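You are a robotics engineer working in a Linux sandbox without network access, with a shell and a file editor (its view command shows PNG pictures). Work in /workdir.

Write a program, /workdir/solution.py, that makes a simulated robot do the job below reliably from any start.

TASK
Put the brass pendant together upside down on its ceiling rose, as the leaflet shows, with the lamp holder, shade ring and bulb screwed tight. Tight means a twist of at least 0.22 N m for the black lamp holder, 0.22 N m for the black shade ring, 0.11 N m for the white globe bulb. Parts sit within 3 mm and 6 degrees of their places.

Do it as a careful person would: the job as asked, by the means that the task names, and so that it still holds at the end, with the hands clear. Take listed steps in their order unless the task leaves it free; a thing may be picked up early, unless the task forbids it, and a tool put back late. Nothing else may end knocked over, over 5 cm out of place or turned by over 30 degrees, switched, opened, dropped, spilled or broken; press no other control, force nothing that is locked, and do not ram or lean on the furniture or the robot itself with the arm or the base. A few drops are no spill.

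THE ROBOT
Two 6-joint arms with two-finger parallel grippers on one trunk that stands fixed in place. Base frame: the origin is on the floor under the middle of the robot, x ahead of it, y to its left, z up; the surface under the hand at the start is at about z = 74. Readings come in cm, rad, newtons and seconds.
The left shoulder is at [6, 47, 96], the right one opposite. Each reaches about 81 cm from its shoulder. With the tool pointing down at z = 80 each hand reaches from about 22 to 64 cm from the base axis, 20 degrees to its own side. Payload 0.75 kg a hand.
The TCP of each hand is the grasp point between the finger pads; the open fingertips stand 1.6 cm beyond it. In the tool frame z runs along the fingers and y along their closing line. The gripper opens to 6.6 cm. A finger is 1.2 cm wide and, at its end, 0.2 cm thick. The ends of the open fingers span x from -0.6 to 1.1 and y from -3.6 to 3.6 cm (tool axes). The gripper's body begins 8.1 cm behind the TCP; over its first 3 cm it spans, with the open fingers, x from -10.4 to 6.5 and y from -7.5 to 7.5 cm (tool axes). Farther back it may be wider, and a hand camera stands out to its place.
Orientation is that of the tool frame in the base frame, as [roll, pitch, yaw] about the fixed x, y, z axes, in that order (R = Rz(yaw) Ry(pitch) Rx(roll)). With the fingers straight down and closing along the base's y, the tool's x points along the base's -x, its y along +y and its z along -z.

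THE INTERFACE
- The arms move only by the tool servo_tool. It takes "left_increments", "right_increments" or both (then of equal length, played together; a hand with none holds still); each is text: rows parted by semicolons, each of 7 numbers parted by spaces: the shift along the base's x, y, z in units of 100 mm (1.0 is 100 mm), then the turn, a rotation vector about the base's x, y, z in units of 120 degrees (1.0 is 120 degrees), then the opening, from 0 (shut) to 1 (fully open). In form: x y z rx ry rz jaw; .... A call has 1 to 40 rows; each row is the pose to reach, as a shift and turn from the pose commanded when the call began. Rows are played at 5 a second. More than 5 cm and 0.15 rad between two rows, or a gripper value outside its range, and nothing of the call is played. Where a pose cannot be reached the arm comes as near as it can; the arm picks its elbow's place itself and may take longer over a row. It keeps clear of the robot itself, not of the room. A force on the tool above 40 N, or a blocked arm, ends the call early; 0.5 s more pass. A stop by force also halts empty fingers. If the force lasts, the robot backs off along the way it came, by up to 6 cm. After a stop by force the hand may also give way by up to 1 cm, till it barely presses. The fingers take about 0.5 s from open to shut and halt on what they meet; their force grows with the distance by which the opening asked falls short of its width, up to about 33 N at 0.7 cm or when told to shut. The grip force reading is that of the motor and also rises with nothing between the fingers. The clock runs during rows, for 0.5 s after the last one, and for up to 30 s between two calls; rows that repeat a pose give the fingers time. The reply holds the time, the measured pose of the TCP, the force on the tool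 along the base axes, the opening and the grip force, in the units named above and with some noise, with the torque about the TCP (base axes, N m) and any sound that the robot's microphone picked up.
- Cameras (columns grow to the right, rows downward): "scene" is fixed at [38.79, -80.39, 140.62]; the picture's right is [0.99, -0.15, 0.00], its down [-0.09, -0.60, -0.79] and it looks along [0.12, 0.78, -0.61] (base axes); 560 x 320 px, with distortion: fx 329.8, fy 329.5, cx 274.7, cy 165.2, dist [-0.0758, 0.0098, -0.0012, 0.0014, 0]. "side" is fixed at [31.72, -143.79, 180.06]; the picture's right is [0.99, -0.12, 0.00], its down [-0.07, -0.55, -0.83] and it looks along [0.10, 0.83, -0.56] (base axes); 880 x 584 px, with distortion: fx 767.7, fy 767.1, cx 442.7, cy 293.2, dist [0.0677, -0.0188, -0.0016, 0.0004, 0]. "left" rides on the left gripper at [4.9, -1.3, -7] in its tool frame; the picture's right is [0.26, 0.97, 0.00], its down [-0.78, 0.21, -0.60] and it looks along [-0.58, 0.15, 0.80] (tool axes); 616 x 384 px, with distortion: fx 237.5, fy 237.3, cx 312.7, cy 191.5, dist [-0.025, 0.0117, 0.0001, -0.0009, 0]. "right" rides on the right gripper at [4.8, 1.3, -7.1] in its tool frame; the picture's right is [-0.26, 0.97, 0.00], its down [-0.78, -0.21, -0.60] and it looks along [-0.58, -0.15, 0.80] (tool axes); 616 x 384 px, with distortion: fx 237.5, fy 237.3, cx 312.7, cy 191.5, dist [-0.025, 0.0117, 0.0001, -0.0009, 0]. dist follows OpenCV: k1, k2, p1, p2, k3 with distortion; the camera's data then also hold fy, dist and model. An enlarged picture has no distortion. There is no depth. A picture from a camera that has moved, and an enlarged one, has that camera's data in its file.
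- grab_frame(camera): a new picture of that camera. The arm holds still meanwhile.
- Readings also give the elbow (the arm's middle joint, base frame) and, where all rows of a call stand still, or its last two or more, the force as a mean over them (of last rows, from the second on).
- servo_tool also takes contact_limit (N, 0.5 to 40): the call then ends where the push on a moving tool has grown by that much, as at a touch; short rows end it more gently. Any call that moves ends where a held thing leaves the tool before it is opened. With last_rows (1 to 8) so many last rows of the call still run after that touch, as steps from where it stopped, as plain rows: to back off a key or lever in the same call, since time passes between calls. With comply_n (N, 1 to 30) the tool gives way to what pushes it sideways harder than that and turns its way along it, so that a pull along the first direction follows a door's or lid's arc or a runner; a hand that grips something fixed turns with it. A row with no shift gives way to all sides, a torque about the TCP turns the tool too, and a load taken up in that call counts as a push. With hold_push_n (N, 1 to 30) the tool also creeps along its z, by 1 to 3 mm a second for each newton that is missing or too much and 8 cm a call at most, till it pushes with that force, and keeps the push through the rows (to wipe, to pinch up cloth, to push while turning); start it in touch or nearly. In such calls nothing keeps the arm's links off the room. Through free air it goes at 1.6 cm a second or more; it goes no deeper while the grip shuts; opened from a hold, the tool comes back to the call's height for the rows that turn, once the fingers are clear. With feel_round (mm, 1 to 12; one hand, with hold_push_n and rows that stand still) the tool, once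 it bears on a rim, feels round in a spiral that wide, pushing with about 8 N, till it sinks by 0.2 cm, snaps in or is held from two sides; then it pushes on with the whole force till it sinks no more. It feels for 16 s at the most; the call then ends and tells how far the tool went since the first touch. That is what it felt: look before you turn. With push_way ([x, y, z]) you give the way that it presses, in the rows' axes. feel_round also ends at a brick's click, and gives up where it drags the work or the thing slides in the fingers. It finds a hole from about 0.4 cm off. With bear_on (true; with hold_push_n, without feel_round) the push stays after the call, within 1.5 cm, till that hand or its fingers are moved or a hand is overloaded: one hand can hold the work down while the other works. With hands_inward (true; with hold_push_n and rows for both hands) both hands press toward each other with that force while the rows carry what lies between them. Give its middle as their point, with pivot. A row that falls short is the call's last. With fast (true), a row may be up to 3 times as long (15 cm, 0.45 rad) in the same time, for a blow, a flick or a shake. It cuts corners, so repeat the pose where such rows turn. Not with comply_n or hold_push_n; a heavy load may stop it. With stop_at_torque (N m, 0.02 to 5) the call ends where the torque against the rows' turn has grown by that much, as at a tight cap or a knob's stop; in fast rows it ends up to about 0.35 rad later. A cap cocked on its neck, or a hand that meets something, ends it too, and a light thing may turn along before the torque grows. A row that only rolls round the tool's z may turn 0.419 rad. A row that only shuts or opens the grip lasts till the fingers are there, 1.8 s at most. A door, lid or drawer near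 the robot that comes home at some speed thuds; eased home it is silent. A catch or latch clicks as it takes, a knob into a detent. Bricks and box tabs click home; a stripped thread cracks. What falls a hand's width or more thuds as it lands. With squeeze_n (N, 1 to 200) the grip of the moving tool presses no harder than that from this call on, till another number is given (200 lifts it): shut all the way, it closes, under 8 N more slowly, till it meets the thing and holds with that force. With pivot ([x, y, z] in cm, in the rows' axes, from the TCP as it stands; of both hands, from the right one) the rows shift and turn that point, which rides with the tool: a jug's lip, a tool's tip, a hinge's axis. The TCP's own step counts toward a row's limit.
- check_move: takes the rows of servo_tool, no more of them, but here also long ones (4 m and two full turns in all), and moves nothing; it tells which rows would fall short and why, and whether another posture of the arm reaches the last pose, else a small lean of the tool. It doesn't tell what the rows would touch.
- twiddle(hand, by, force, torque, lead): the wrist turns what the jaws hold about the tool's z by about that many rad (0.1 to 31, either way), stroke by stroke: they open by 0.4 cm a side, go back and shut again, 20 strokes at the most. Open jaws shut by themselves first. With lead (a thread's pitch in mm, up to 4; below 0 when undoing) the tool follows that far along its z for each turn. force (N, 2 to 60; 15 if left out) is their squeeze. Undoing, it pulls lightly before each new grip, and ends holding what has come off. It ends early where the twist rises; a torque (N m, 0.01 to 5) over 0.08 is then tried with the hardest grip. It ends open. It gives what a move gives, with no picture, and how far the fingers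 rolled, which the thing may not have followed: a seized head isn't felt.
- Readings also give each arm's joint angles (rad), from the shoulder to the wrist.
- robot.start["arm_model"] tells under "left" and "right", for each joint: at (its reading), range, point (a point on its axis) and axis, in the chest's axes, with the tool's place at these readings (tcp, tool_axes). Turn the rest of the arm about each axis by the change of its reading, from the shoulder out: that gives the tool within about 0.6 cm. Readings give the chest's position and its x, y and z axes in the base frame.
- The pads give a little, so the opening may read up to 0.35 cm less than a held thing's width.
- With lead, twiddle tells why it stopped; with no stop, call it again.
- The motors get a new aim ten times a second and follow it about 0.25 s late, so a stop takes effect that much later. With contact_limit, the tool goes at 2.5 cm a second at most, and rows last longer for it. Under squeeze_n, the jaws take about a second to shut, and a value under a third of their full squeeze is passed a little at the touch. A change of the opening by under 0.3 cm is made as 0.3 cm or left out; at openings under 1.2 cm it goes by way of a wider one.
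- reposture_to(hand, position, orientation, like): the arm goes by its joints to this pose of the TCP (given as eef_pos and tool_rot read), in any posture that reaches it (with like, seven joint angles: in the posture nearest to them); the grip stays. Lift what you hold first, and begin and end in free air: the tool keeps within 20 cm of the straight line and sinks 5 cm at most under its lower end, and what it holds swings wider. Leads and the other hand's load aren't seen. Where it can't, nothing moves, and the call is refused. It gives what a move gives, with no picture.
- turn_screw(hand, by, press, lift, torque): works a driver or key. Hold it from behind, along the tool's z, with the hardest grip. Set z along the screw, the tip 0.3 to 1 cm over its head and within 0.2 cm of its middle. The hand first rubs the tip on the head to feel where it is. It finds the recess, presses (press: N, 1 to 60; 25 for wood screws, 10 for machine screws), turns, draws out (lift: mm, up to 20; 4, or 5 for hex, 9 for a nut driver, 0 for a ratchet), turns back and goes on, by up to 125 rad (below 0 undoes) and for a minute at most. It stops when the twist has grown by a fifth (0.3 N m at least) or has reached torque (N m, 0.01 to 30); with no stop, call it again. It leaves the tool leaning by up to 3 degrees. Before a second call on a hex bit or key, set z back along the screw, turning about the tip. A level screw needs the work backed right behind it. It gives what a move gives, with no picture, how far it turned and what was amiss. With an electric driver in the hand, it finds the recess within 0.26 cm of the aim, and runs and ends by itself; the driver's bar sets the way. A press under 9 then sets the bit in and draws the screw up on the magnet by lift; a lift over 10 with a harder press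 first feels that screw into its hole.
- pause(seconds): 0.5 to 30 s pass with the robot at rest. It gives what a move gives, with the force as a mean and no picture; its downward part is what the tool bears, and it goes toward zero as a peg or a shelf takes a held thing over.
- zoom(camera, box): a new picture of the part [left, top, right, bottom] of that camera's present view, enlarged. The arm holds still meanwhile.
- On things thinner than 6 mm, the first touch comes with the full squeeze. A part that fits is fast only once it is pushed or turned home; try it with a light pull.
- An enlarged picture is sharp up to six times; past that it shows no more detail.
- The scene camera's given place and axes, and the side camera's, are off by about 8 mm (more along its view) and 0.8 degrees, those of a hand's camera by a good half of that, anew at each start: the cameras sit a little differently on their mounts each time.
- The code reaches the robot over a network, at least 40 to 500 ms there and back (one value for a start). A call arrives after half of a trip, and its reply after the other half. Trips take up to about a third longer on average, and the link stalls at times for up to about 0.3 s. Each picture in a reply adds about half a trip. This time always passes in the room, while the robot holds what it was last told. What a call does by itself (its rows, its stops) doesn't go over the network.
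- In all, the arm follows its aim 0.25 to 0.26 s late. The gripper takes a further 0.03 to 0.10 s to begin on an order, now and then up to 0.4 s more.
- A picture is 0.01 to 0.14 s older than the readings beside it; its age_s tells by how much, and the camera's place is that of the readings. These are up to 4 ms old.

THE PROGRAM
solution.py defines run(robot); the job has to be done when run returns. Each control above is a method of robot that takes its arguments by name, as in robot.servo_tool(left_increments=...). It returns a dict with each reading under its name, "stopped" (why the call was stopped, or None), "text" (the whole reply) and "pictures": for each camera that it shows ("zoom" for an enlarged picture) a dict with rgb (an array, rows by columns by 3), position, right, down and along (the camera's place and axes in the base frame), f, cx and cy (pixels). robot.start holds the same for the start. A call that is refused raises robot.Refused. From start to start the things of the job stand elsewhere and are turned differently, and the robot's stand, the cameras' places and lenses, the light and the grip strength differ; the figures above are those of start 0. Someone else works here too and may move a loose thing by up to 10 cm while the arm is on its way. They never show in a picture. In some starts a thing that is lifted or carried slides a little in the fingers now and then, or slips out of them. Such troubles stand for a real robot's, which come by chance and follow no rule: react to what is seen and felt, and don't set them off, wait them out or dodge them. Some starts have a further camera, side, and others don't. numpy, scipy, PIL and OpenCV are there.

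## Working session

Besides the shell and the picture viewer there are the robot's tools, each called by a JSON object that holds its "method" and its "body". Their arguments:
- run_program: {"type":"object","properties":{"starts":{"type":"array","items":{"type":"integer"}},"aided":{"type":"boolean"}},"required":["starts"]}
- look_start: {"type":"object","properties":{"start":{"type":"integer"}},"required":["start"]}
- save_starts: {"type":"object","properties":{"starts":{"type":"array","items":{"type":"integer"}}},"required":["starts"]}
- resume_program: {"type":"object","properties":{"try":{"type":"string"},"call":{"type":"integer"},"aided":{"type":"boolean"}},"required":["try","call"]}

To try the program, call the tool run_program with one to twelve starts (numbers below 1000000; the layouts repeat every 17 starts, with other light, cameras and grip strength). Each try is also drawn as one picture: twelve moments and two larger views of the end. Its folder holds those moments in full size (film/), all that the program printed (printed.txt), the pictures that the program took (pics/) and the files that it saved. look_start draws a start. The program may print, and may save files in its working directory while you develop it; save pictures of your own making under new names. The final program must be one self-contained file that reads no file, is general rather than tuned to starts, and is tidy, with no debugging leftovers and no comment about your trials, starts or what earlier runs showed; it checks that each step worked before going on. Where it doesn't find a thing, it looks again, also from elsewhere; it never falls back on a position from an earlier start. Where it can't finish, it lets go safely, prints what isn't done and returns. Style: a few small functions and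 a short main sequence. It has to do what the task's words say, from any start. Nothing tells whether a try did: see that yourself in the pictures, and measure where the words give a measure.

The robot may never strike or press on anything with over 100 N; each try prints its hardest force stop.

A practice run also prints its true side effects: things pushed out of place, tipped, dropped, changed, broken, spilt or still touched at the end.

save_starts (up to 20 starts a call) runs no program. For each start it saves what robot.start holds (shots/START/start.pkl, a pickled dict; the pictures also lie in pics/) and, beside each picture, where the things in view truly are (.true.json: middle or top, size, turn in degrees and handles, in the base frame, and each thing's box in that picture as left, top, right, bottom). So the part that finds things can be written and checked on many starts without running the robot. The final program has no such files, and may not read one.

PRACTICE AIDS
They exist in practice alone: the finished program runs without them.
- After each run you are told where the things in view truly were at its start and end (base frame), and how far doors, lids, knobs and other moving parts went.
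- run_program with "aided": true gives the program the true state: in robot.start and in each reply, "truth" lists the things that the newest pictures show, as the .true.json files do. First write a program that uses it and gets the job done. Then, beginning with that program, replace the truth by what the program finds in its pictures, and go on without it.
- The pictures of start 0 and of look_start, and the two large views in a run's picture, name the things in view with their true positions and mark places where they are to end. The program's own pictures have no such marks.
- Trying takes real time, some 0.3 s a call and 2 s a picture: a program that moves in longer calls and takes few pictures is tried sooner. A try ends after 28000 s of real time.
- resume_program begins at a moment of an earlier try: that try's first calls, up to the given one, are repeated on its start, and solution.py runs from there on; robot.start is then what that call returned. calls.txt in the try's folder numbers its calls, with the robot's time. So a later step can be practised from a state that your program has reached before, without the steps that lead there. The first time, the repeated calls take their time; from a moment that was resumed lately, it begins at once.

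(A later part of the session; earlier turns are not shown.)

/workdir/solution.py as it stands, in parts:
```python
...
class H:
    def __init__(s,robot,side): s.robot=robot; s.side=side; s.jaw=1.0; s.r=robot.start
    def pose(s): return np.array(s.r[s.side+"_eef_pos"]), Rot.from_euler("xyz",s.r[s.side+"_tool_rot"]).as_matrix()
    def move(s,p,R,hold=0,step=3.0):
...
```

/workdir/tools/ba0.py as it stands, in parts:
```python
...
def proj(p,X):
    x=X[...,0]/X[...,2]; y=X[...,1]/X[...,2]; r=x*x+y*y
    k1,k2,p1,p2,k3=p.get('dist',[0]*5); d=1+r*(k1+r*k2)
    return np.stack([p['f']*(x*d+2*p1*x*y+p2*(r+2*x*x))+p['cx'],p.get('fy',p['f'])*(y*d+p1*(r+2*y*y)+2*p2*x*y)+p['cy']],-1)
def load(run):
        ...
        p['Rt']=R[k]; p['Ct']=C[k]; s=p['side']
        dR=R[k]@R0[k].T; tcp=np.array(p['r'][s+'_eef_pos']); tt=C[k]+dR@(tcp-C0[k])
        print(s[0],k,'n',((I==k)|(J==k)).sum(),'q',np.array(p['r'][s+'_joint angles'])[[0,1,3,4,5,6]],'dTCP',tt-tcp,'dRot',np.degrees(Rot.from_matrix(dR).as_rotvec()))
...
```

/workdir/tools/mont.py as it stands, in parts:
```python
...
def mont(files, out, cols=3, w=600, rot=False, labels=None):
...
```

View /workdir/tmp/m.png

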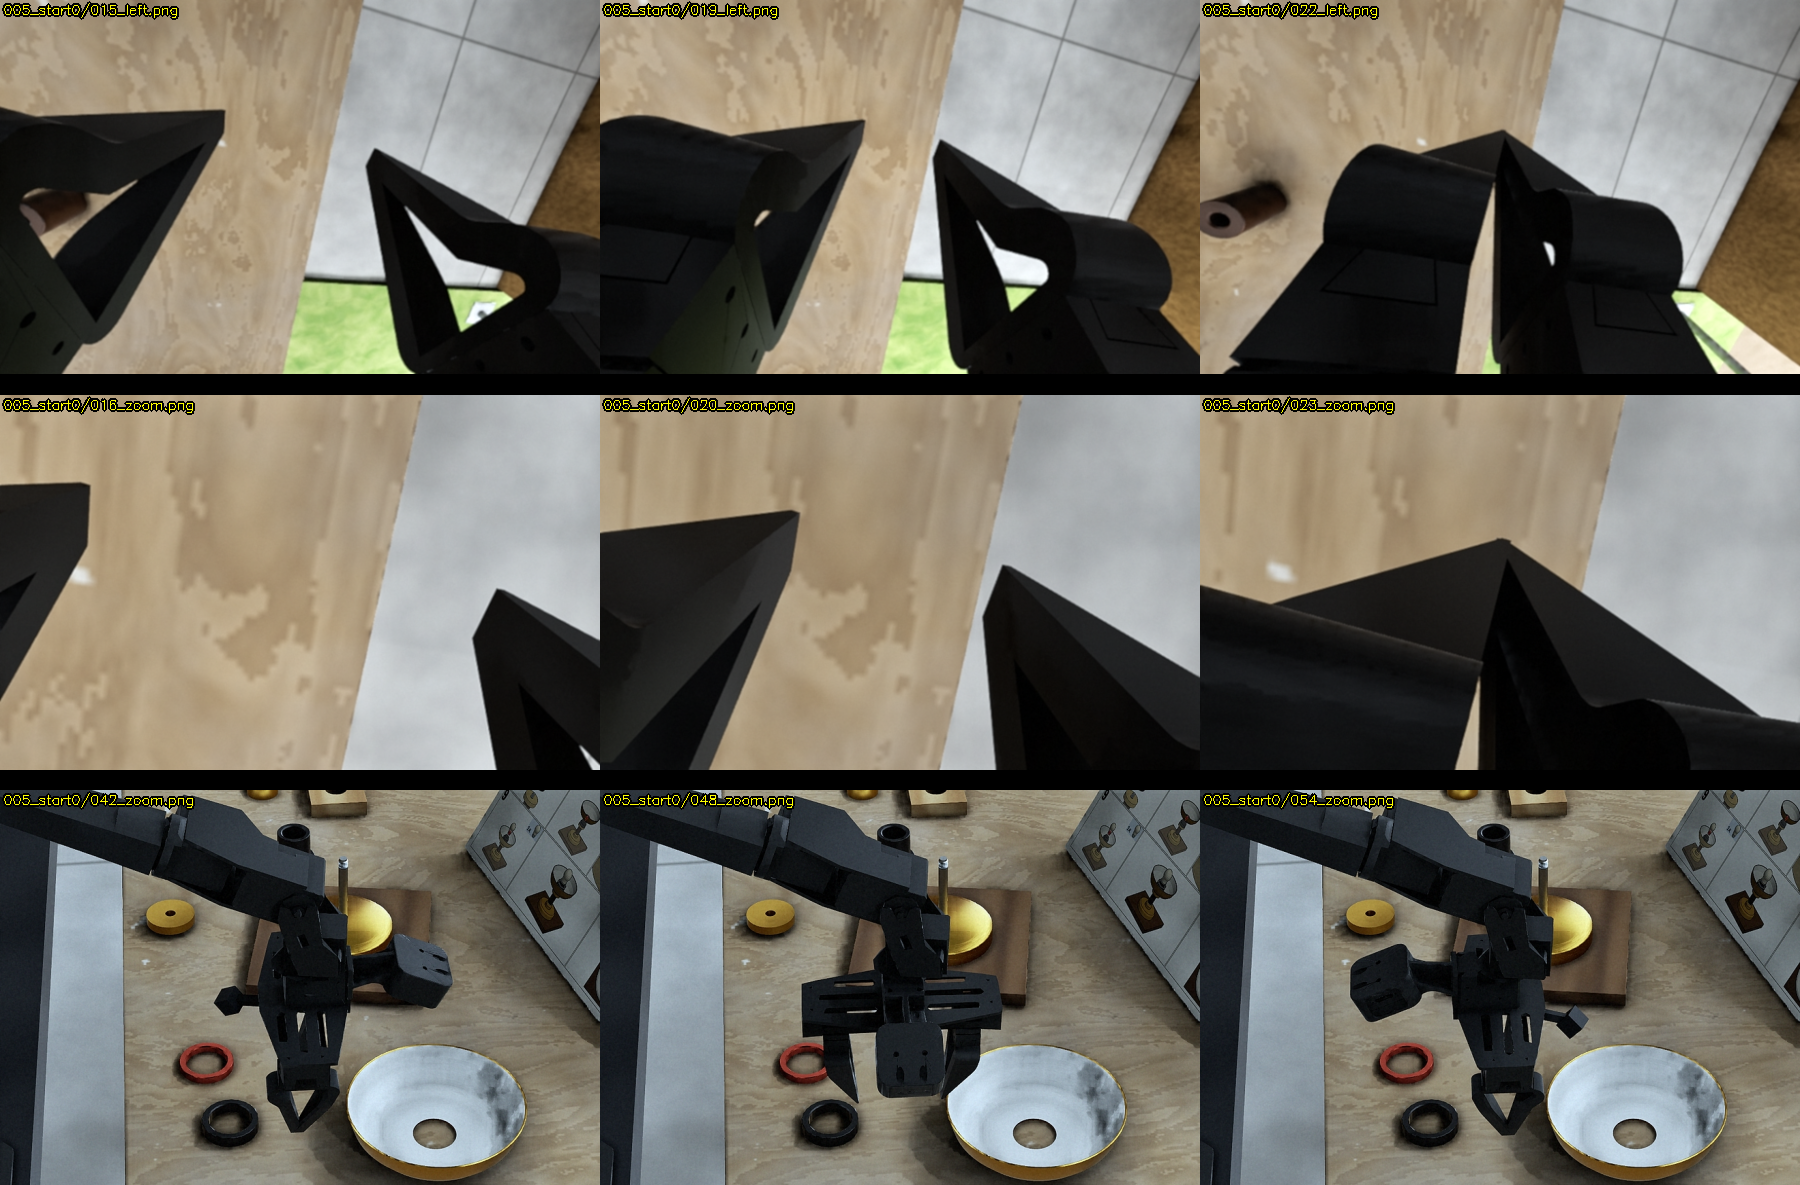

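```bash
cd /workdir; cat > tools/prof0.py <<'EOF'
import sys,json,cv2,numpy as np,pickle
sys.path.insert(0,'tools'); from mont import mont
truth=pickle.load(open('runs/005_start0/log.pkl','rb'))[0]
# rectify each zoom to a view centred on the part, with a metric grid
out=[];labs=[]
for k,t in enumerate(truth[:10]):
    p=json.load(open(f'runs/005_start0/pics/{k+1:03d}_zoom.json')); im=cv2.imread(f'runs/005_start0/pics/{k+1:03d}_zoom.png')
    c=np.array(t['centre']); C=np.array(p['position']); d=c-C; D=np.linalg.norm(d); d/=D
    r=np.cross(d,[0,0,1]); r/=np.linalg.norm(r); dn=np.cross(d,r)
    half=max(t['size'])*0.5+1.5; n=600
    g=(np.arange(n)-n/2)/n*2*half
    W=c+(g[None,:,None]+0.0)*r+(g[:,None,None]+0.0)*dn-C
    x,y,z=W@p['right'],W@p['down'],W@p['along']
    o=cv2.remap(im,(p['cx']+p['f']*x/z).astype('f'),(p['cy']+p['f']*y/z).astype('f'),cv2.INTER_CUBIC)
    o=(255*(o/255.)**0.6).astype(np.uint8)
    out.append(o); labs.append('%s %.1f px/cm elev %.1f f %d'%(t['name'],n/2/half,np.degrees(np.arcsin(-d[2])),p['f']))
mont(out[:9],'tmp/m.png',3,600,labels=labs)
EOF
python3 tools/prof0.py
```

```text
(no output)
```

View /workdir/tmp/m.png

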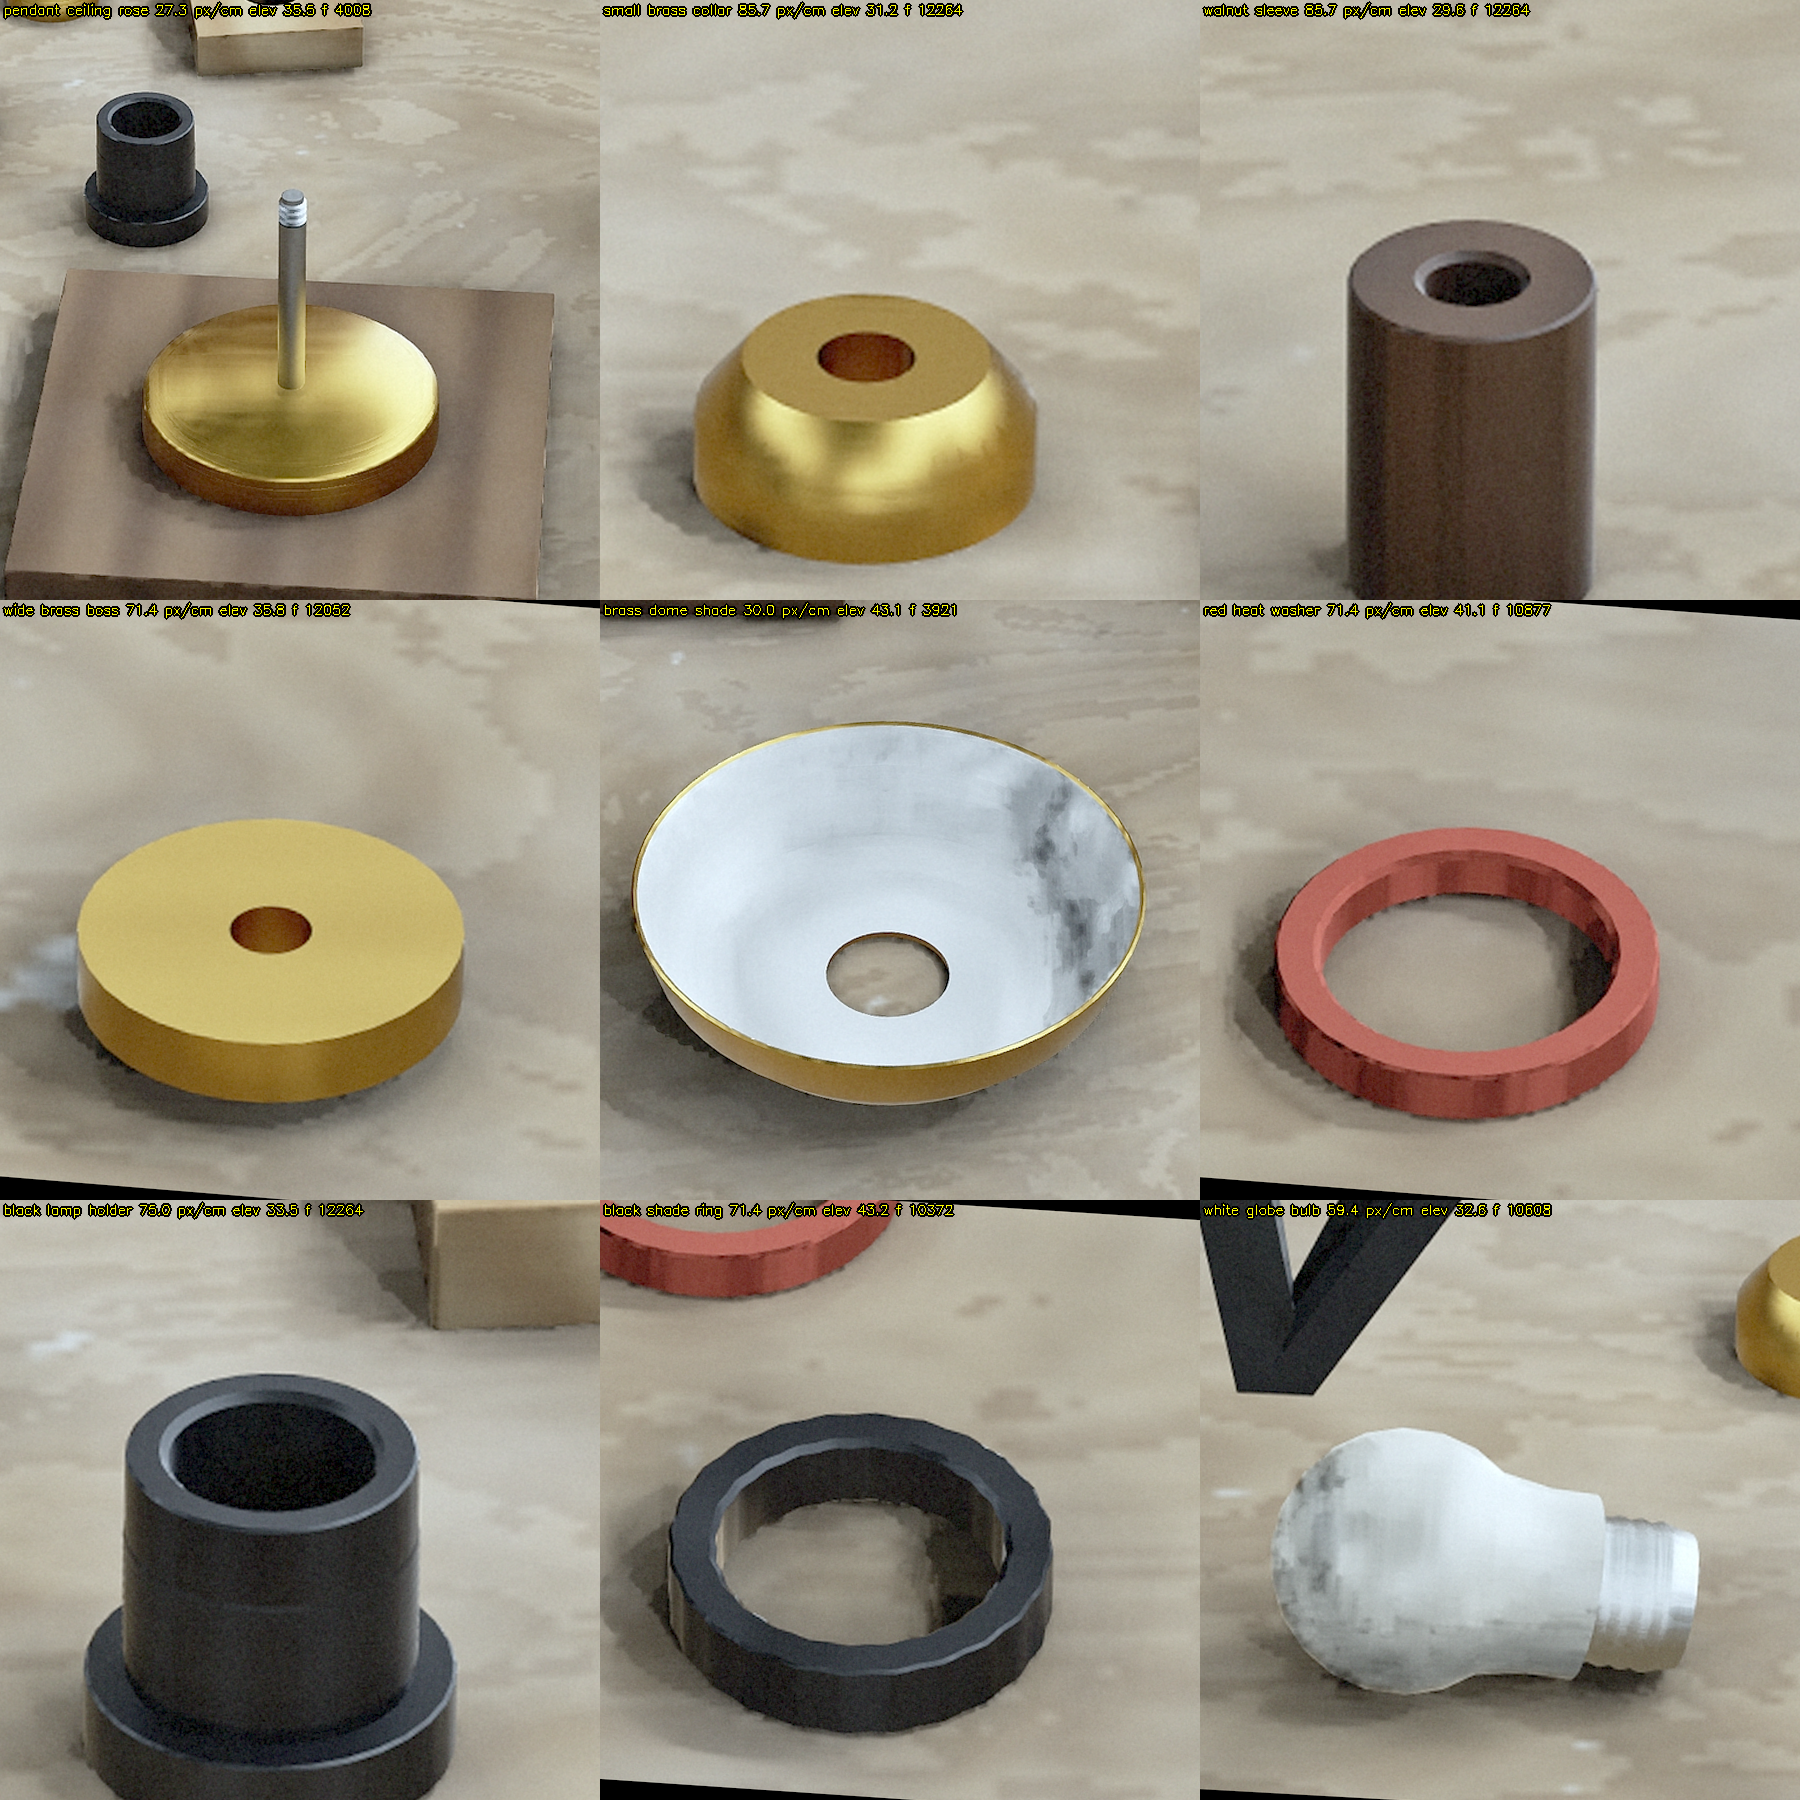

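```bash
cd /workdir; mkdir -p src
cat > src/a_head.py <<'EOF'
"""Builds the brass pendant upside down on its ceiling rose. Lengths are in cm, angles in rad."""
import itertools

import cv2
import numpy as np
from scipy.spatial.transform import Rotation

X, Y, Z = np.eye(3)
TABLE = 74.0
UPPER_ARM, FOREARM, HAND = 30.6, 30.0, 20.0
FULL_OPEN = 6.6
TIP = 1.6  # the fingertips stand this far beyond the TCP


class Trouble(Exception):
    """A step did not work out."""


# ---------------------------------------------------------------- geometry

def turn(vector):
    return cv2.Rodrigues(np.asarray(vector, float))[0]


def turn_vector(matrix):
    return Rotation.from_matrix(matrix).as_rotvec()


def frame(place=(0, 0, 0), axes=np.eye(3)):
    pose = np.eye(4)
    pose[:3, :3], pose[:3, 3] = axes, place
    return pose


def inverse(pose):
    return frame(-pose[:3, 3] @ pose[:3, :3], pose[:3, :3].T)


def carry(pose, points):
    return np.asarray(points) @ pose[:3, :3].T + pose[:3, 3]


def length(vectors):
    return np.linalg.norm(vectors, axis=-1)


def unit(vectors):
    return vectors / np.maximum(length(vectors), 1e-9)[..., None]


def nudged(pose, step):
    """The pose shifted by step[:3] and turned about its own origin by step[3:]."""
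    return frame(pose[:3, 3] + step[:3], turn(step[3:]) @ pose[:3, :3])


def gap(start, goal):
    """The step that nudges start to goal."""
    return np.r_[goal[:3, 3] - start[:3, 3], turn_vector(goal[:3, :3] @ start[:3, :3].T)]


def raised(pose, height):
    return frame(height * Z) @ pose


def swing(start, goal):
    """The shortest turn that takes one direction to another."""
    axis = np.cross(start, goal)
    return turn(unit(axis) * np.arctan2(length(axis), np.dot(start, goal)))


def tool_axes(yaw, lean=0.0):
    """Fingers down, then leaning so that they point toward yaw, which is the way the camera looks."""
    return turn(yaw * Z) @ turn((np.pi - lean) * Y)


EOF
cat > src/b_kin.py <<'EOF'
# ---------------------------------------------------------------- where a hand truly is

class Linkage:
    """An arm's geometry, with the flaws that part its readings from its true pose."""

    # joint offsets, joint gains, sag, shoulder shift and tilt, camera shift and turn
    SPREAD = np.repeat([0.05, 0.015, 0.01, 3.0, 0.01, 0.4, 0.008], [6, 6, 3, 3, 3, 3, 3])
    USUAL = np.array([0, 0.7, 1.1, 0, 1.3, 0])

    def __init__(self, shoulder, mount):
        self.shoulder, self.mount = shoulder, mount
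        self.flaws = np.zeros(len(self.SPREAD))

    def joints(self, pose):
        """Joint angles for a pose as read; out of reach, those of the stretched arm."""
        wrist = pose[:3, 3] - HAND * pose[:3, 2] - self.shoulder
        swivel = np.arctan2(wrist[1], wrist[0])
        bend = (wrist @ wrist - UPPER_ARM ** 2 - FOREARM ** 2) / (2 * UPPER_ARM * FOREARM)
        elbow = np.arccos(np.clip(bend, -1, 1))
        upper = (np.arctan2(length(wrist[:2]), wrist[2])
                 - np.arctan2(FOREARM * np.sin(elbow), UPPER_ARM + FOREARM * np.cos(elbow)))
        rest = (turn(swivel * Z) @ turn((upper + elbow) * Y)).T @ pose[:3, :3]
        return np.array([swivel, upper, elbow, np.arctan2(rest[1, 2], rest[0, 2]),
                         np.arccos(np.clip(rest[2, 2], -1, 1)), np.arctan2(rest[2, 1], -rest[2, 0])])

    def chain(self, joints):
        place, axes = np.zeros(3), np.eye(3)
        for angle, axis, link in zip(joints, (Z, Y, Y, Z, Y, Z), (0, UPPER_ARM, FOREARM, 0, HAND, 0)):
            axes = axes @ turn(angle * axis)
            place = place + link * axes[:, 2]
        return frame(place, axes)

    def true(self, read, flaws=None):
        flaws = self.flaws if flaws is None else flaws
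        joints = self.joints(read)
        bent = joints + flaws[:6] + flaws[6:12] * (joints - self.USUAL)
        levers = np.sin(np.cumsum(joints[[1, 2, 4]])) * [1.0, 0.7, 0.3]
        bent[[1, 2, 4]] += flaws[12:15] * np.cumsum(levers[::-1])[::-1]
        base = frame(self.shoulder + flaws[15:18], turn(flaws[18:21]))
        return base @ self.chain(bent) @ inverse(frame(self.shoulder) @ self.chain(joints)) @ read

    def read(self, true):
        read = true
        for _ in range(3):
            read = nudged(read, gap(self.true(read), true))
        return read

    def camera(self, flaws=None):
        """The camera's true pose in the tool frame."""
        return nudged(self.mount, (self.flaws if flaws is None else flaws)[21:])


def camera_frame(data):
    axes = np.array([data["right"], data["down"], data["along"]]).T
    return frame(data["position"], turn(turn_vector(axes)))


def read_pose(readings, side):
    return frame(readings[side + "_eef_pos"], Rotation.from_euler("xyz", readings[side + "_tool_rot"]).as_matrix())


EOF
cat > tools/fing0.py <<'EOF'
import sys,json,cv2,numpy as np,pickle
sys.path.insert(0,'tools'); from mont import mont
from ba0 import proj,K
exec(open('src/a_head.py').read()+open('src/b_kin.py').read())
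from scipy.optimize import least_squares
st=pickle.load(open('shots/0/start.pkl','rb')); p=st['pictures']['left']
M=inverse(read_pose(st,'left'))@camera_frame(p); print(M)
z=json.load(open('runs/005_start0/pics/016_zoom.json')); print(z)
s=616/600
def tri(obs,cam):
    def res(P): return np.concatenate([proj(cam,carry(inverse(M),[P[0],sg*(P[1]+o/2),P[2]]))-np.array(uv)*s for sg,o,uv in obs])
    r=least_squares(res,[0,0,0]); print(r.x,r.fun)
tri([(-1,6.61,(90,90)),(1,6.61,(497,194)),(-1,3.29,(199,118)),(1,3.29,(403,170))],z)
tri([(-1,6.61,(87,151)),(1,6.61,(473,243)),(-1,3.29,(191,176)),(1,3.29,(383,222))],z)
tri([(-1,6.61,(108,340)),(1,6.61,(400,360)),(-1,3.29,(172,345)),(1,3.29,(352,360))],p)
tri([(-1,3.29,(35,116)),(-1,0,(178,145)),(1,3.29,(530,217)),(1,0,(440,202))],p)
tri([(-1,3.29,(185,151)),(-1,0,(294,176)),(1,3.29,(430,207)),(1,6.61,(520,223))],p)
tri([(-1,0,(124,225)),(1,3.29,(571,280)),(1,0,(482,265))],p)
tri([(-1,0,(32,358))]*1+[(-1,0,(32,358))],p)
EOF
python3 tools/fing0.py
```

```text
[[ 0.26 -0.78 -0.58  4.89]
 [ 0.97  0.21  0.15 -1.25]
 [-0.   -0.6   0.8  -6.88]
 [ 0.    0.    0.    1.  ]]
{'position': [42.84, 53.75, 94.16], 'right': [-0.2344, 0.968, 0.09], 'down': [0.9359, 0.1996, 0.2902], 'along': [0.2629, 0.1522, -0.9527], 'f': 646.7, 'cx': 314.8, 'cy': 306.8, 'age_s': 0.035}
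[0.36 0.48 4.26] [12.92  3.65 -1.62 -1.13 -3.53 -0.96 13.08  2.82]
[-0.76  0.44  4.14] [12.28  3.   -1.56 -0.34 -3.37 -0.96 12.05  2.44]
[-4.36  1.59 -3.98] [ 5.97 -2.1  -1.08  5.28 -1.64 -1.61  6.16  1.49]
[ 2.55  3.14 -3.14] [ 28.74   2.29 -11.24  -3.68  -0.01   5.99  30.76   7.51]
[ 2.48  0.93 -3.23] [13.2   3.23 -6.36 -2.17 18.73  2.38 -9.01  0.26]
[ 2.07  3.09 -4.47] [  5.1  -12.97  -9.16   8.14   9.89  10.81]
[-3.51  6.05 -4.8 ] [ 0. -0.  0. -0.]
```

```bash
cd /workdir; ls src tools; python3 - <<'EOF'
s=open('tools/fing0.py').read()
s=s.replace("[P[0],sg*(P[1]+o/2),P[2]]","[P[0],sg*(P[1]+o/2)+P[3],P[2]]").replace("[0,0,0])","[0,0,0,0])")
open('tools/fing0.py','w').write(s)
EOF
python3 tools/fing0.py | tail -7
```

```text
src:
a_head.py
b_kin.py

tools:
ba0.py
fing0.py
kin0.py
mont.py
prof0.py
[ 1.02  0.03  2.61 -0.27] [-0.26  0.53 -0.03 -0.53  0.09  0.17  0.21 -0.23]
[ 0.06  0.    2.55 -0.26] [-0.01  0.19  0.    0.14 -0.02 -0.04  0.04 -0.3 ]
[-3.23  1.08 -4.33 -0.22] [-0.03 -3.   -0.91  5.01  0.51 -1.73  0.36  0.68]
[ 3.18  1.95 -4.16 -0.52] [-0.29 -4.03  1.63 -0.64 -3.67  5.31  1.9   1.14]
[ 3.    0.35 -4.02 -0.51] [-2.85 -0.26  3.34 -0.01  4.29 -0.79 -4.97  1.18]
[ 2.65  2.38 -4.96 -0.37] [  2.42 -13.6   -1.71   9.38  -1.5    8.73]
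[-3.89  3.13 -4.71 -3.13] [-0. -0. -0. -0.]
```

```bash
cd /workdir
cat > src/c_shot.py <<'EOF'
# ---------------------------------------------------------------- pictures

# Convex pieces of a finger in the tool frame, y counted outward from its pad.
FINGER = [np.array(piece, float) for piece in (
    [(0.75, 0, TIP), (0.75, 0.2, TIP), (-0.25, 0, TIP), (2.3, 0, -4), (2.3, 2.5, -4), (-3.7, 0.6, -5), (-3.7, 2.5, -5)],
    [(2.2, 0.2, -3.5), (2.2, 2.5, -3.5), (2.9, 0.2, -4.9), (2.9, 2.6, -4.9), (2.6, 0.3, -6), (2.6, 2.6, -6),
     (-3.7, 0.6, -5), (-3.7, 2.6, -5), (-3, 0.5, -10), (-3, 5, -10), (2, 0.5, -9), (2, 4, -9)])]


class Shot:
    """A picture, with the means to relate its pixels to places."""

    def __init__(self, data, linkage=None, opening=FULL_OPEN):
        self.rgb = np.asarray(data["rgb"], np.float32)
        self.size = np.array(self.rgb.shape[1::-1])
        self.focal = np.array([data["f"], data.get("fy", data["f"])])
        self.centre = np.array([data["cx"], data["cy"]])
        self.distortion = np.array(data.get("dist", np.zeros(5)), float)
        self.linkage, self.opening = linkage, opening
        self.pose = camera_frame(data)
        self.clear = np.ones(self.rgb.shape[:2], np.uint8)
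        if linkage:
            self.read = self.pose @ inverse(linkage.mount)
            self.update()

    def update(self):
        """Takes over what is known of the arm's flaws, and masks the fingers."""
        self.tool = self.linkage.true(self.read)
        self.pose = self.tool @ self.linkage.camera()
        self.clear[:] = 1
        for piece, side in itertools.product(FINGER, (-1, 1)):
            corners = self.project(carry(self.tool, (piece + self.opening / 2 * Y) * [1, side, 1]))
            hull = cv2.convexHull(corners.round().astype(np.int32))
            cv2.fillConvexPoly(self.clear, hull, 0)
            cv2.polylines(self.clear, [hull], True, 0, int(self.focal[0] / 60))

    def project(self, points, pose=None):
        local = carry(inverse(self.pose if pose is None else pose), points)
        depth = np.maximum(local[..., 2], 0.05 * length(local))
        x, y = local[..., 0] / depth, local[..., 1] / depth
        k1, k2, p1, p2, k3 = self.distortion
        r2 = np.minimum(x * x + y * y, 3.0)
        radial = 1 + r2 * (k1 + r2 * (k2 + r2 * k3))
        bent = [x * radial + 2 * p1 * x * y + p2 * (r2 + 2 * x * x), y * radial + p1 * (r2 + 2 * y * y) + 2 * p2 * x * y]
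        return np.stack(bent, -1) * self.focal + self.centre

    def shows(self, points):
        return sample(self.clear, self.project(points), cv2.INTER_NEAREST) > 0


def sample(image, pixels, how=cv2.INTER_LINEAR):
    flat = pixels.astype(np.float32).reshape(len(pixels), -1, 2)
    if not flat.size:
        return np.zeros(pixels.shape[:-1] + image.shape[2:], image.dtype)
    return cv2.remap(image, flat, None, how).reshape(pixels.shape[:-1] + image.shape[2:])


def plane(cell, height=TABLE):
    """A grid of places over the whole table, indexed by x and y."""
    x, y = np.meshgrid(np.arange(10, 90, cell), np.arange(-75, 75, cell), indexing="ij")
    return np.dstack([x, y, np.full_like(x, height)]).astype(np.float32)


def blur(image, sigma):
    return cv2.GaussianBlur(image.astype(np.float32), (0, 0), sigma)


def tones(shot):
    """Brightness, redness and yellowness of each pixel, as logarithms."""
    red, green, blue = np.log(blur(shot.rgb, 1.0) + 8).transpose(2, 0, 1)
    return np.dstack([(red + green) / 2, red - green, green - blue])


def against_wood(shot):
    """The tones, less those of the table top."""
    tone = tones(shot)
    places = plane(1.5).reshape(-1, 3)
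    places = places[shot.shows(places)]
    nearest = places[np.argsort(length(places - shot.pose[:3, 3]) + 2 * abs(places[:, 0] - 45))[:500]]
    seen = sample(tone, shot.project(nearest))
    woody = seen[(seen[:, 1] > 0.04) & (seen[:, 1] + seen[:, 2] > 0.18) & (seen[:, 2] < 0.5) & (seen[:, 0] > 4.3)]
    return tone - (np.median(woody, 0) if len(woody) > 20 else np.float32([5.0, 0.15, 0.22]))


def is_wood(tone):
    return (abs(tone[..., 1]) < 0.08) & (abs(tone[..., 2]) < 0.15) & (abs(tone[..., 0] + 0.1) < 0.45)


EOF
cat > src/d_calib.py <<'EOF'
# ---------------------------------------------------------------- learning the arms' flaws from the wood grain

GRAIN_CELL = 0.125


def grain_map(shot, grid):
    """The wood grain as seen from above, and where whole patches of it are usable."""
    pixels = shot.project(grid)
    rays = grid - shot.pose[:3, 3]
    sharp = length(rays) ** 2 / -rays[..., 2] / shot.focal[0] < 0.3
    tone = against_wood(shot)
    wood = cv2.medianBlur(is_wood(tone).astype(np.uint8), 5) & shot.clear
    usable = sample(cv2.erode(wood, np.ones((5, 5))), pixels, cv2.INTER_NEAREST) & sharp
    light = sample(tone[..., 0], pixels) * usable
    grain = (light - blur(light, 5) / (blur(usable, 5) + 1e-6)) * usable
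    return np.clip(grain, -0.08, 0.08), cv2.blur(usable.astype(np.float32), (29, 29)) > 0.9


def match_grain(first, second, search, half=14):
    """Pairs of cells that show the same patch of grain in two maps."""
    both = np.zeros_like(first[1])
    edge = half + search
    both[edge:-edge:20, edge:-edge:20] = (first[1] & second[1])[edge:-edge:20, edge:-edge:20]
    cells = np.argwhere(both)
    pairs = []
    for i, j in cells[::len(cells) // 50 + 1]:
        scores = cv2.matchTemplate(second[0][i - edge:i + edge + 1, j - edge:j + edge + 1],
                                   first[0][i - half:i + half + 1, j - half:j + half + 1], cv2.TM_CCOEFF_NORMED)
        a, b = np.unravel_index(scores.argmax(), scores.shape)
        if scores[a, b] > 0.5 and 0 < min(a, b) and max(a, b) < 2 * search:
            pairs.append([(i, j), (i + a - search + crest(*scores[a - 1:a + 2, b]),
                                   j + b - search + crest(*scores[a, b - 1:b + 2]))])
    if len(pairs) < 8:
        return np.zeros((0, 2, 2))
    pairs = np.array(pairs, float)
    agree = cv2.estimateAffine2D(pairs[:, 0].copy(), pairs[:, 1].copy(), ransacReprojThreshold=1 + search / 10)[1]
    return pairs[(agree.ravel() > 0) & (agree.sum() >= 7)]


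def crest(before, peak, after):
    return 0.5 * (after - before) / np.maximum(2 * peak - before - after, 1e-9)


def solve(misses, start, usual, spread, rounds):
    """Robust least squares with a prior; misses are in units of their noise, each round names its outlier limit."""
    values = start.copy()
    for limit in rounds:
        miss = misses(values)
        slopes = np.array([misses(values + step) - miss for step in np.diag(spread * 1e-3)]).T * 1e3
        weighted = slopes.T / (1 + (miss / limit) ** 2)
        values -= spread * np.linalg.solve(weighted @ slopes + np.eye(len(values)),
                                           weighted @ miss + (values - usual) / spread)
    return values


def calibrate(linkages, shots):
    """Fits both arms' flaws so that all their pictures agree on where the grain lies."""
    grid = plane(GRAIN_CELL)
    owner = [linkages.index(shot.linkage) for shot in shots]
    spread = np.tile(Linkage.SPREAD, len(linkages))
    for search in (44, 12, 4):
        maps = [grain_map(shot, grid) for shot in shots]
        which, rays = [], []
        for pair in itertools.combinations(range(len(shots)), 2):
            for cells in match_grain(maps[pair[0]], maps[pair[1]], search):
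                places = grid[0, 0] + np.c_[cells * GRAIN_CELL, [0, 0]]
                which.append(pair)
                rays.append([unit(carry(inverse(shots[k].pose), place)) for k, place in zip(pair, places)])
        if len(which) < 100:
            raise Trouble("the hand cameras do not show enough of the table to find the hands' true places")
        which, rays = np.array(which), np.array(rays)

        def misses(values):
            flaws = values.reshape(len(linkages), -1)[owner]
            poses = np.array([s.linkage.true(s.read, f) @ s.linkage.camera(f) for s, f in zip(shots, flaws)])[which]
            ways = np.einsum("nkij,nkj->nki", poses[..., :3, :3], rays)
            spans = (TABLE - poses[..., 2, 3]) / ways[..., 2]
            hits = poses[..., :2, 3] + ways[..., :2] * spans[..., None]
            drift = [s.linkage.true(s.read, f)[:3, 3] - s.read[:3, 3] for s, f in zip(shots, flaws)]
            return np.r_[((hits[:, 0] - hits[:, 1]) / length(spans)[:, None]).ravel() / 0.004, np.ravel(drift) / 2]

        known = np.concatenate([linkage.flaws for linkage in linkages])
        known = solve(misses, known, 0 * known, spread, (search, search / 4, 1))
        print(search, len(which), np.median(abs(misses(known))) * 0.004 * 237, np.bincount(which.ravel()))
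        for linkage, flaws in zip(linkages, known.reshape(len(linkages), -1)):
            linkage.flaws = flaws
        for shot in shots:
            shot.update()
    return which, rays


EOF
cat > tools/cal1.py <<'EOF'
import sys,time,pickle; sys.path.insert(0,'tools')
from ba0 import load; from mont import mont
exec(''.join(open('src/'+f).read() for f in('a_head.py','b_kin.py','c_shot.py','d_calib.py')))
run=sys.argv[1]; n=int(run.split('start')[1])
st=pickle.load(open(f'shots/{n}/start.pkl','rb'))
LK={s:Linkage(np.add(st['arm_model'][s]['point'][1],st['chest position']),inverse(read_pose(st,s))@camera_frame(st['pictures'][s])) for s in('left','right')}
truth,model,P=load(run)
P=[P[k] for k in (0,1,2,3,4,5,6,7,10,22,23,24,25,26,27,28,29,30,33,44,45,46,47)]
shots=[]
for p in P: p['rgb']=p['bgr'][...,::-1]; shots.append(Shot(p,LK[p['side']]))
t=time.time(); which,rays=calibrate(list(LK.values()),shots); print(time.time()-t)
for s in LK: f=LK[s].flaws; print(s,'off',np.degrees(f[:6]),'gain%',f[6:12]*100,'sag',np.degrees(f[12:15]),'base',f[15:18],np.degrees(f[18:21]),'cam',f[21:24],np.degrees(f[24:]))
# free per-shot corrections
def misses(v):
    poses=np.array([nudged(s.tool,d)@s.linkage.camera() for s,d in zip(shots,v.reshape(-1,6))])[which]
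    ways = np.einsum("nkij,nkj->nki", poses[..., :3, :3], rays); spans = (TABLE - poses[..., 2, 3]) / ways[..., 2]
    hits = poses[..., :2, 3] + ways[..., :2] * spans[..., None]
    return ((hits[:, 0] - hits[:, 1]) / length(spans)[:, None]).ravel() / 0.002
v=solve(misses,np.zeros(6*len(shots)),0,np.tile([.3]*3+[.01]*3,len(shots)),(2,1,1))
print(np.median(abs(misses(v)))*.002*237)
for p,d in zip(P,v.reshape(-1,6)): print(p['side'],d[:3],np.degrees(d[3:]))
ims=[]
for s in shots[::3]:
    im=s.rgb[...,::-1].astype(np.uint8).copy(); im[s.clear==0]//=2; im[s.clear==0,2]+=90; im[is_wood(against_wood(s))&(s.clear>0),0]=0; ims.append(im)
mont(ims,'tmp/m.png',3,500)
EOF
python3 tools/cal1.py runs/004_start7;python3 tools/cal1.py runs/004_start0
```

```text
44 1705 0.1449586786142435 [288 204 254 271 276 220 231 186 254   9 312 238  70  95 107 110  40 119  12  19   7  80   8]
12 2601 0.15690198980011139 [401 283 299 311 349 268 277 274 327  70 421 284 154 204 195 207 100 200 176 167  46 152  37]
4 2586 0.1407796345686332 [373 294 305 317 328 303 271 264 321  93 432 266 139 186 181 200 100 192 143 200  70 165  29]
16.525570154190063
left off [-0.14  2.44 -1.82  1.89  1.63 -4.17] gain% [-0.1   2.16  1.35  0.31  1.31  0.05] sag [-1.1   0.61  1.29] base [-0.48 -0.01  0.53] [ 0.5   0.1  -0.01] cam [0.31 0.34 0.12] [-0.31  0.34 -0.15]
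right off [ 0.7   1.79 -1.82 -1.48  1.91 -1.96] gain% [ 0.59  1.7   1.54 -0.08  0.99  0.23] sag [-0.57  0.94  0.07] base [ 0.53 -0.5   0.51] [-0.11 -0.13  0.03] cam [ 0.25  0.18 -0.54] [-0.48  0.56 -0.06]
0.05960263610656144
left [-0.03  0.09 -0.09] [-0.19 -0.18 -0.09]
right [-0.05  0.05 -0.05] [-0.06 -0.16  0.06]
left [-0.03  0.04 -0.06] [-0.13 -0.1   0.02]
left [ 0.04  0.01 -0.1 ] [-0.04 -0.11 -0.01]
left [ 0.08 -0.03 -0.03] [0.01 0.   0.01]
left [ 0.01 -0.01  0.  ] [-0.08 -0.04 -0.  ]
left [ 0.01 -0.    0.01] [-0.03 -0.05 -0.  ]
left [-0.02 -0.01  0.01] [-0.02 -0.09  0.01]
left [ 0.04 -0.    0.01] [-0.05  0.08  0.11]
left [ 0.25 -0.32  0.02] [ 0.62  0.32 -0.16]
left [-0.01  0.04 -0.05] [-0.09 -0.15 -0.03]
left [ 0.   -0.01 -0.01] [-0.07 -0.04  0.07]
right [ 0.06  0.02 -0.03] [-0.07 -0.04  0.17]
right [-0.02  0.01  0.04] [-0.02 -0.06  0.09]
right [ 0.05  0.08 -0.04] [-0.18  0.08  0.11]
right [-0.04  0.05  0.04] [-0.05 -0.13  0.15]
right [-0.07  0.03  0.01] [ 0.   -0.41  0.05]
right [-0.05 -0.05  0.04] [ 0.35 -0.43 -0.16]
right [0.08 0.05 0.3 ] [ 0.21 -0.02  0.01]
right [-0.13 -0.04 -0.04] [ 0.03 -0.18 -0.14]
right [-0.1  -0.07  0.14] [-0.15 -0.2  -0.1 ]
right [-0.08  0.03  0.01] [ 0.02 -0.35 -0.01]
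right [ 0.    0.05 -0.04] [ 0.03 -0.35  0.15]
44 2217 0.15574626357500096 [208 221 208 260 271 234 257 176 205 159 229 251 153 203 250 212 135 178 278 115 111  44  76]
12 2858 0.11863033977785264 [257 300 222 302 318 244 300 259 295 206 236 293 187 263 324 272 181 243 362 184 183 145 140]
4 2833 0.11347022709121225 [255 295 227 289 316 252 302 254 276 202 258 365 197 233 293 263 178 224 334 221 153 142 137]
15.88585090637207
left off [-0.69  1.52 -1.52  3.69  0.55  0.12] gain% [ 0.11  1.15  1.03 -0.02  0.82  0.05] sag [-0.35  0.57  0.94] base [-0.55 -0.05  0.34] [ 0.21 -0.31 -0.03] cam [-0.15  0.35 -0.84] [ 0.11 -0.21 -0.03]
right off [-0.75 -0.17  0.21  3.26  1.1  -0.8 ] gain% [ 0.28  0.52  0.59  0.28  0.34 -0.04] sag [ 0.15 -0.43  0.19] base [ 0.54 -0.32 -0.1 ] [-0.01 -0.25 -0.03] cam [-0.33  0.31 -0.53] [-0.36 -0.56 -0.06]
0.06863148198744325
left [-0.04 -0.03 -0.02] [ 0.05 -0.1  -0.03]
right [-0.02  0.09 -0.02] [-0.09 -0.04 -0.05]
left [-0.08  0.02  0.01] [ 0.03 -0.14 -0.05]
left [-0.03  0.01 -0.02] [-0.01 -0.12 -0.05]
left [ 0.02 -0.02  0.01] [ 0.06 -0.06 -0.03]
left [-0.02 -0.02  0.01] [ 0.02 -0.06 -0.04]
left [-0.03  0.03  0.01] [-0.02 -0.11 -0.03]
left [-0.04  0.02  0.04] [-0.05 -0.08 -0.01]
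left [-0.02 -0.01  0.03] [-0.02 -0.03  0.04]
left [ 0.1  -0.03  0.01] [ 0.09  0.16 -0.11]
left [-0.01  0.01 -0.02] [-0.02 -0.08  0.01]
left [-0.01  0.01  0.07] [ 0.08 -0.14  0.01]
right [ 0.05 -0.09 -0.01] [ 0.28  0.1  -0.  ]
right [ 0.03 -0.03  0.02] [0.11 0.07 0.01]
right [ 0.01  0.   -0.02] [ 0.    0.01 -0.03]
right [ 0.01 -0.01 -0.02] [ 0.07  0.02 -0.01]
right [0.01 0.03 0.  ] [-0.03  0.03 -0.02]
right [ 0.01  0.01 -0.03] [ 0.1  -0.01 -0.01]
right [0.06 0.02 0.01] [-0.05  0.07  0.01]
right [-0.02 -0.   -0.04] [ 0.05 -0.   -0.09]
right [-0.01  0.01 -0.04] [ 0.07 -0.05 -0.05]
right [0.01 0.04 0.  ] [-0.11  0.01 -0.09]
right [ 0.02 -0.04 -0.14] [0.33 0.03 0.05]
```

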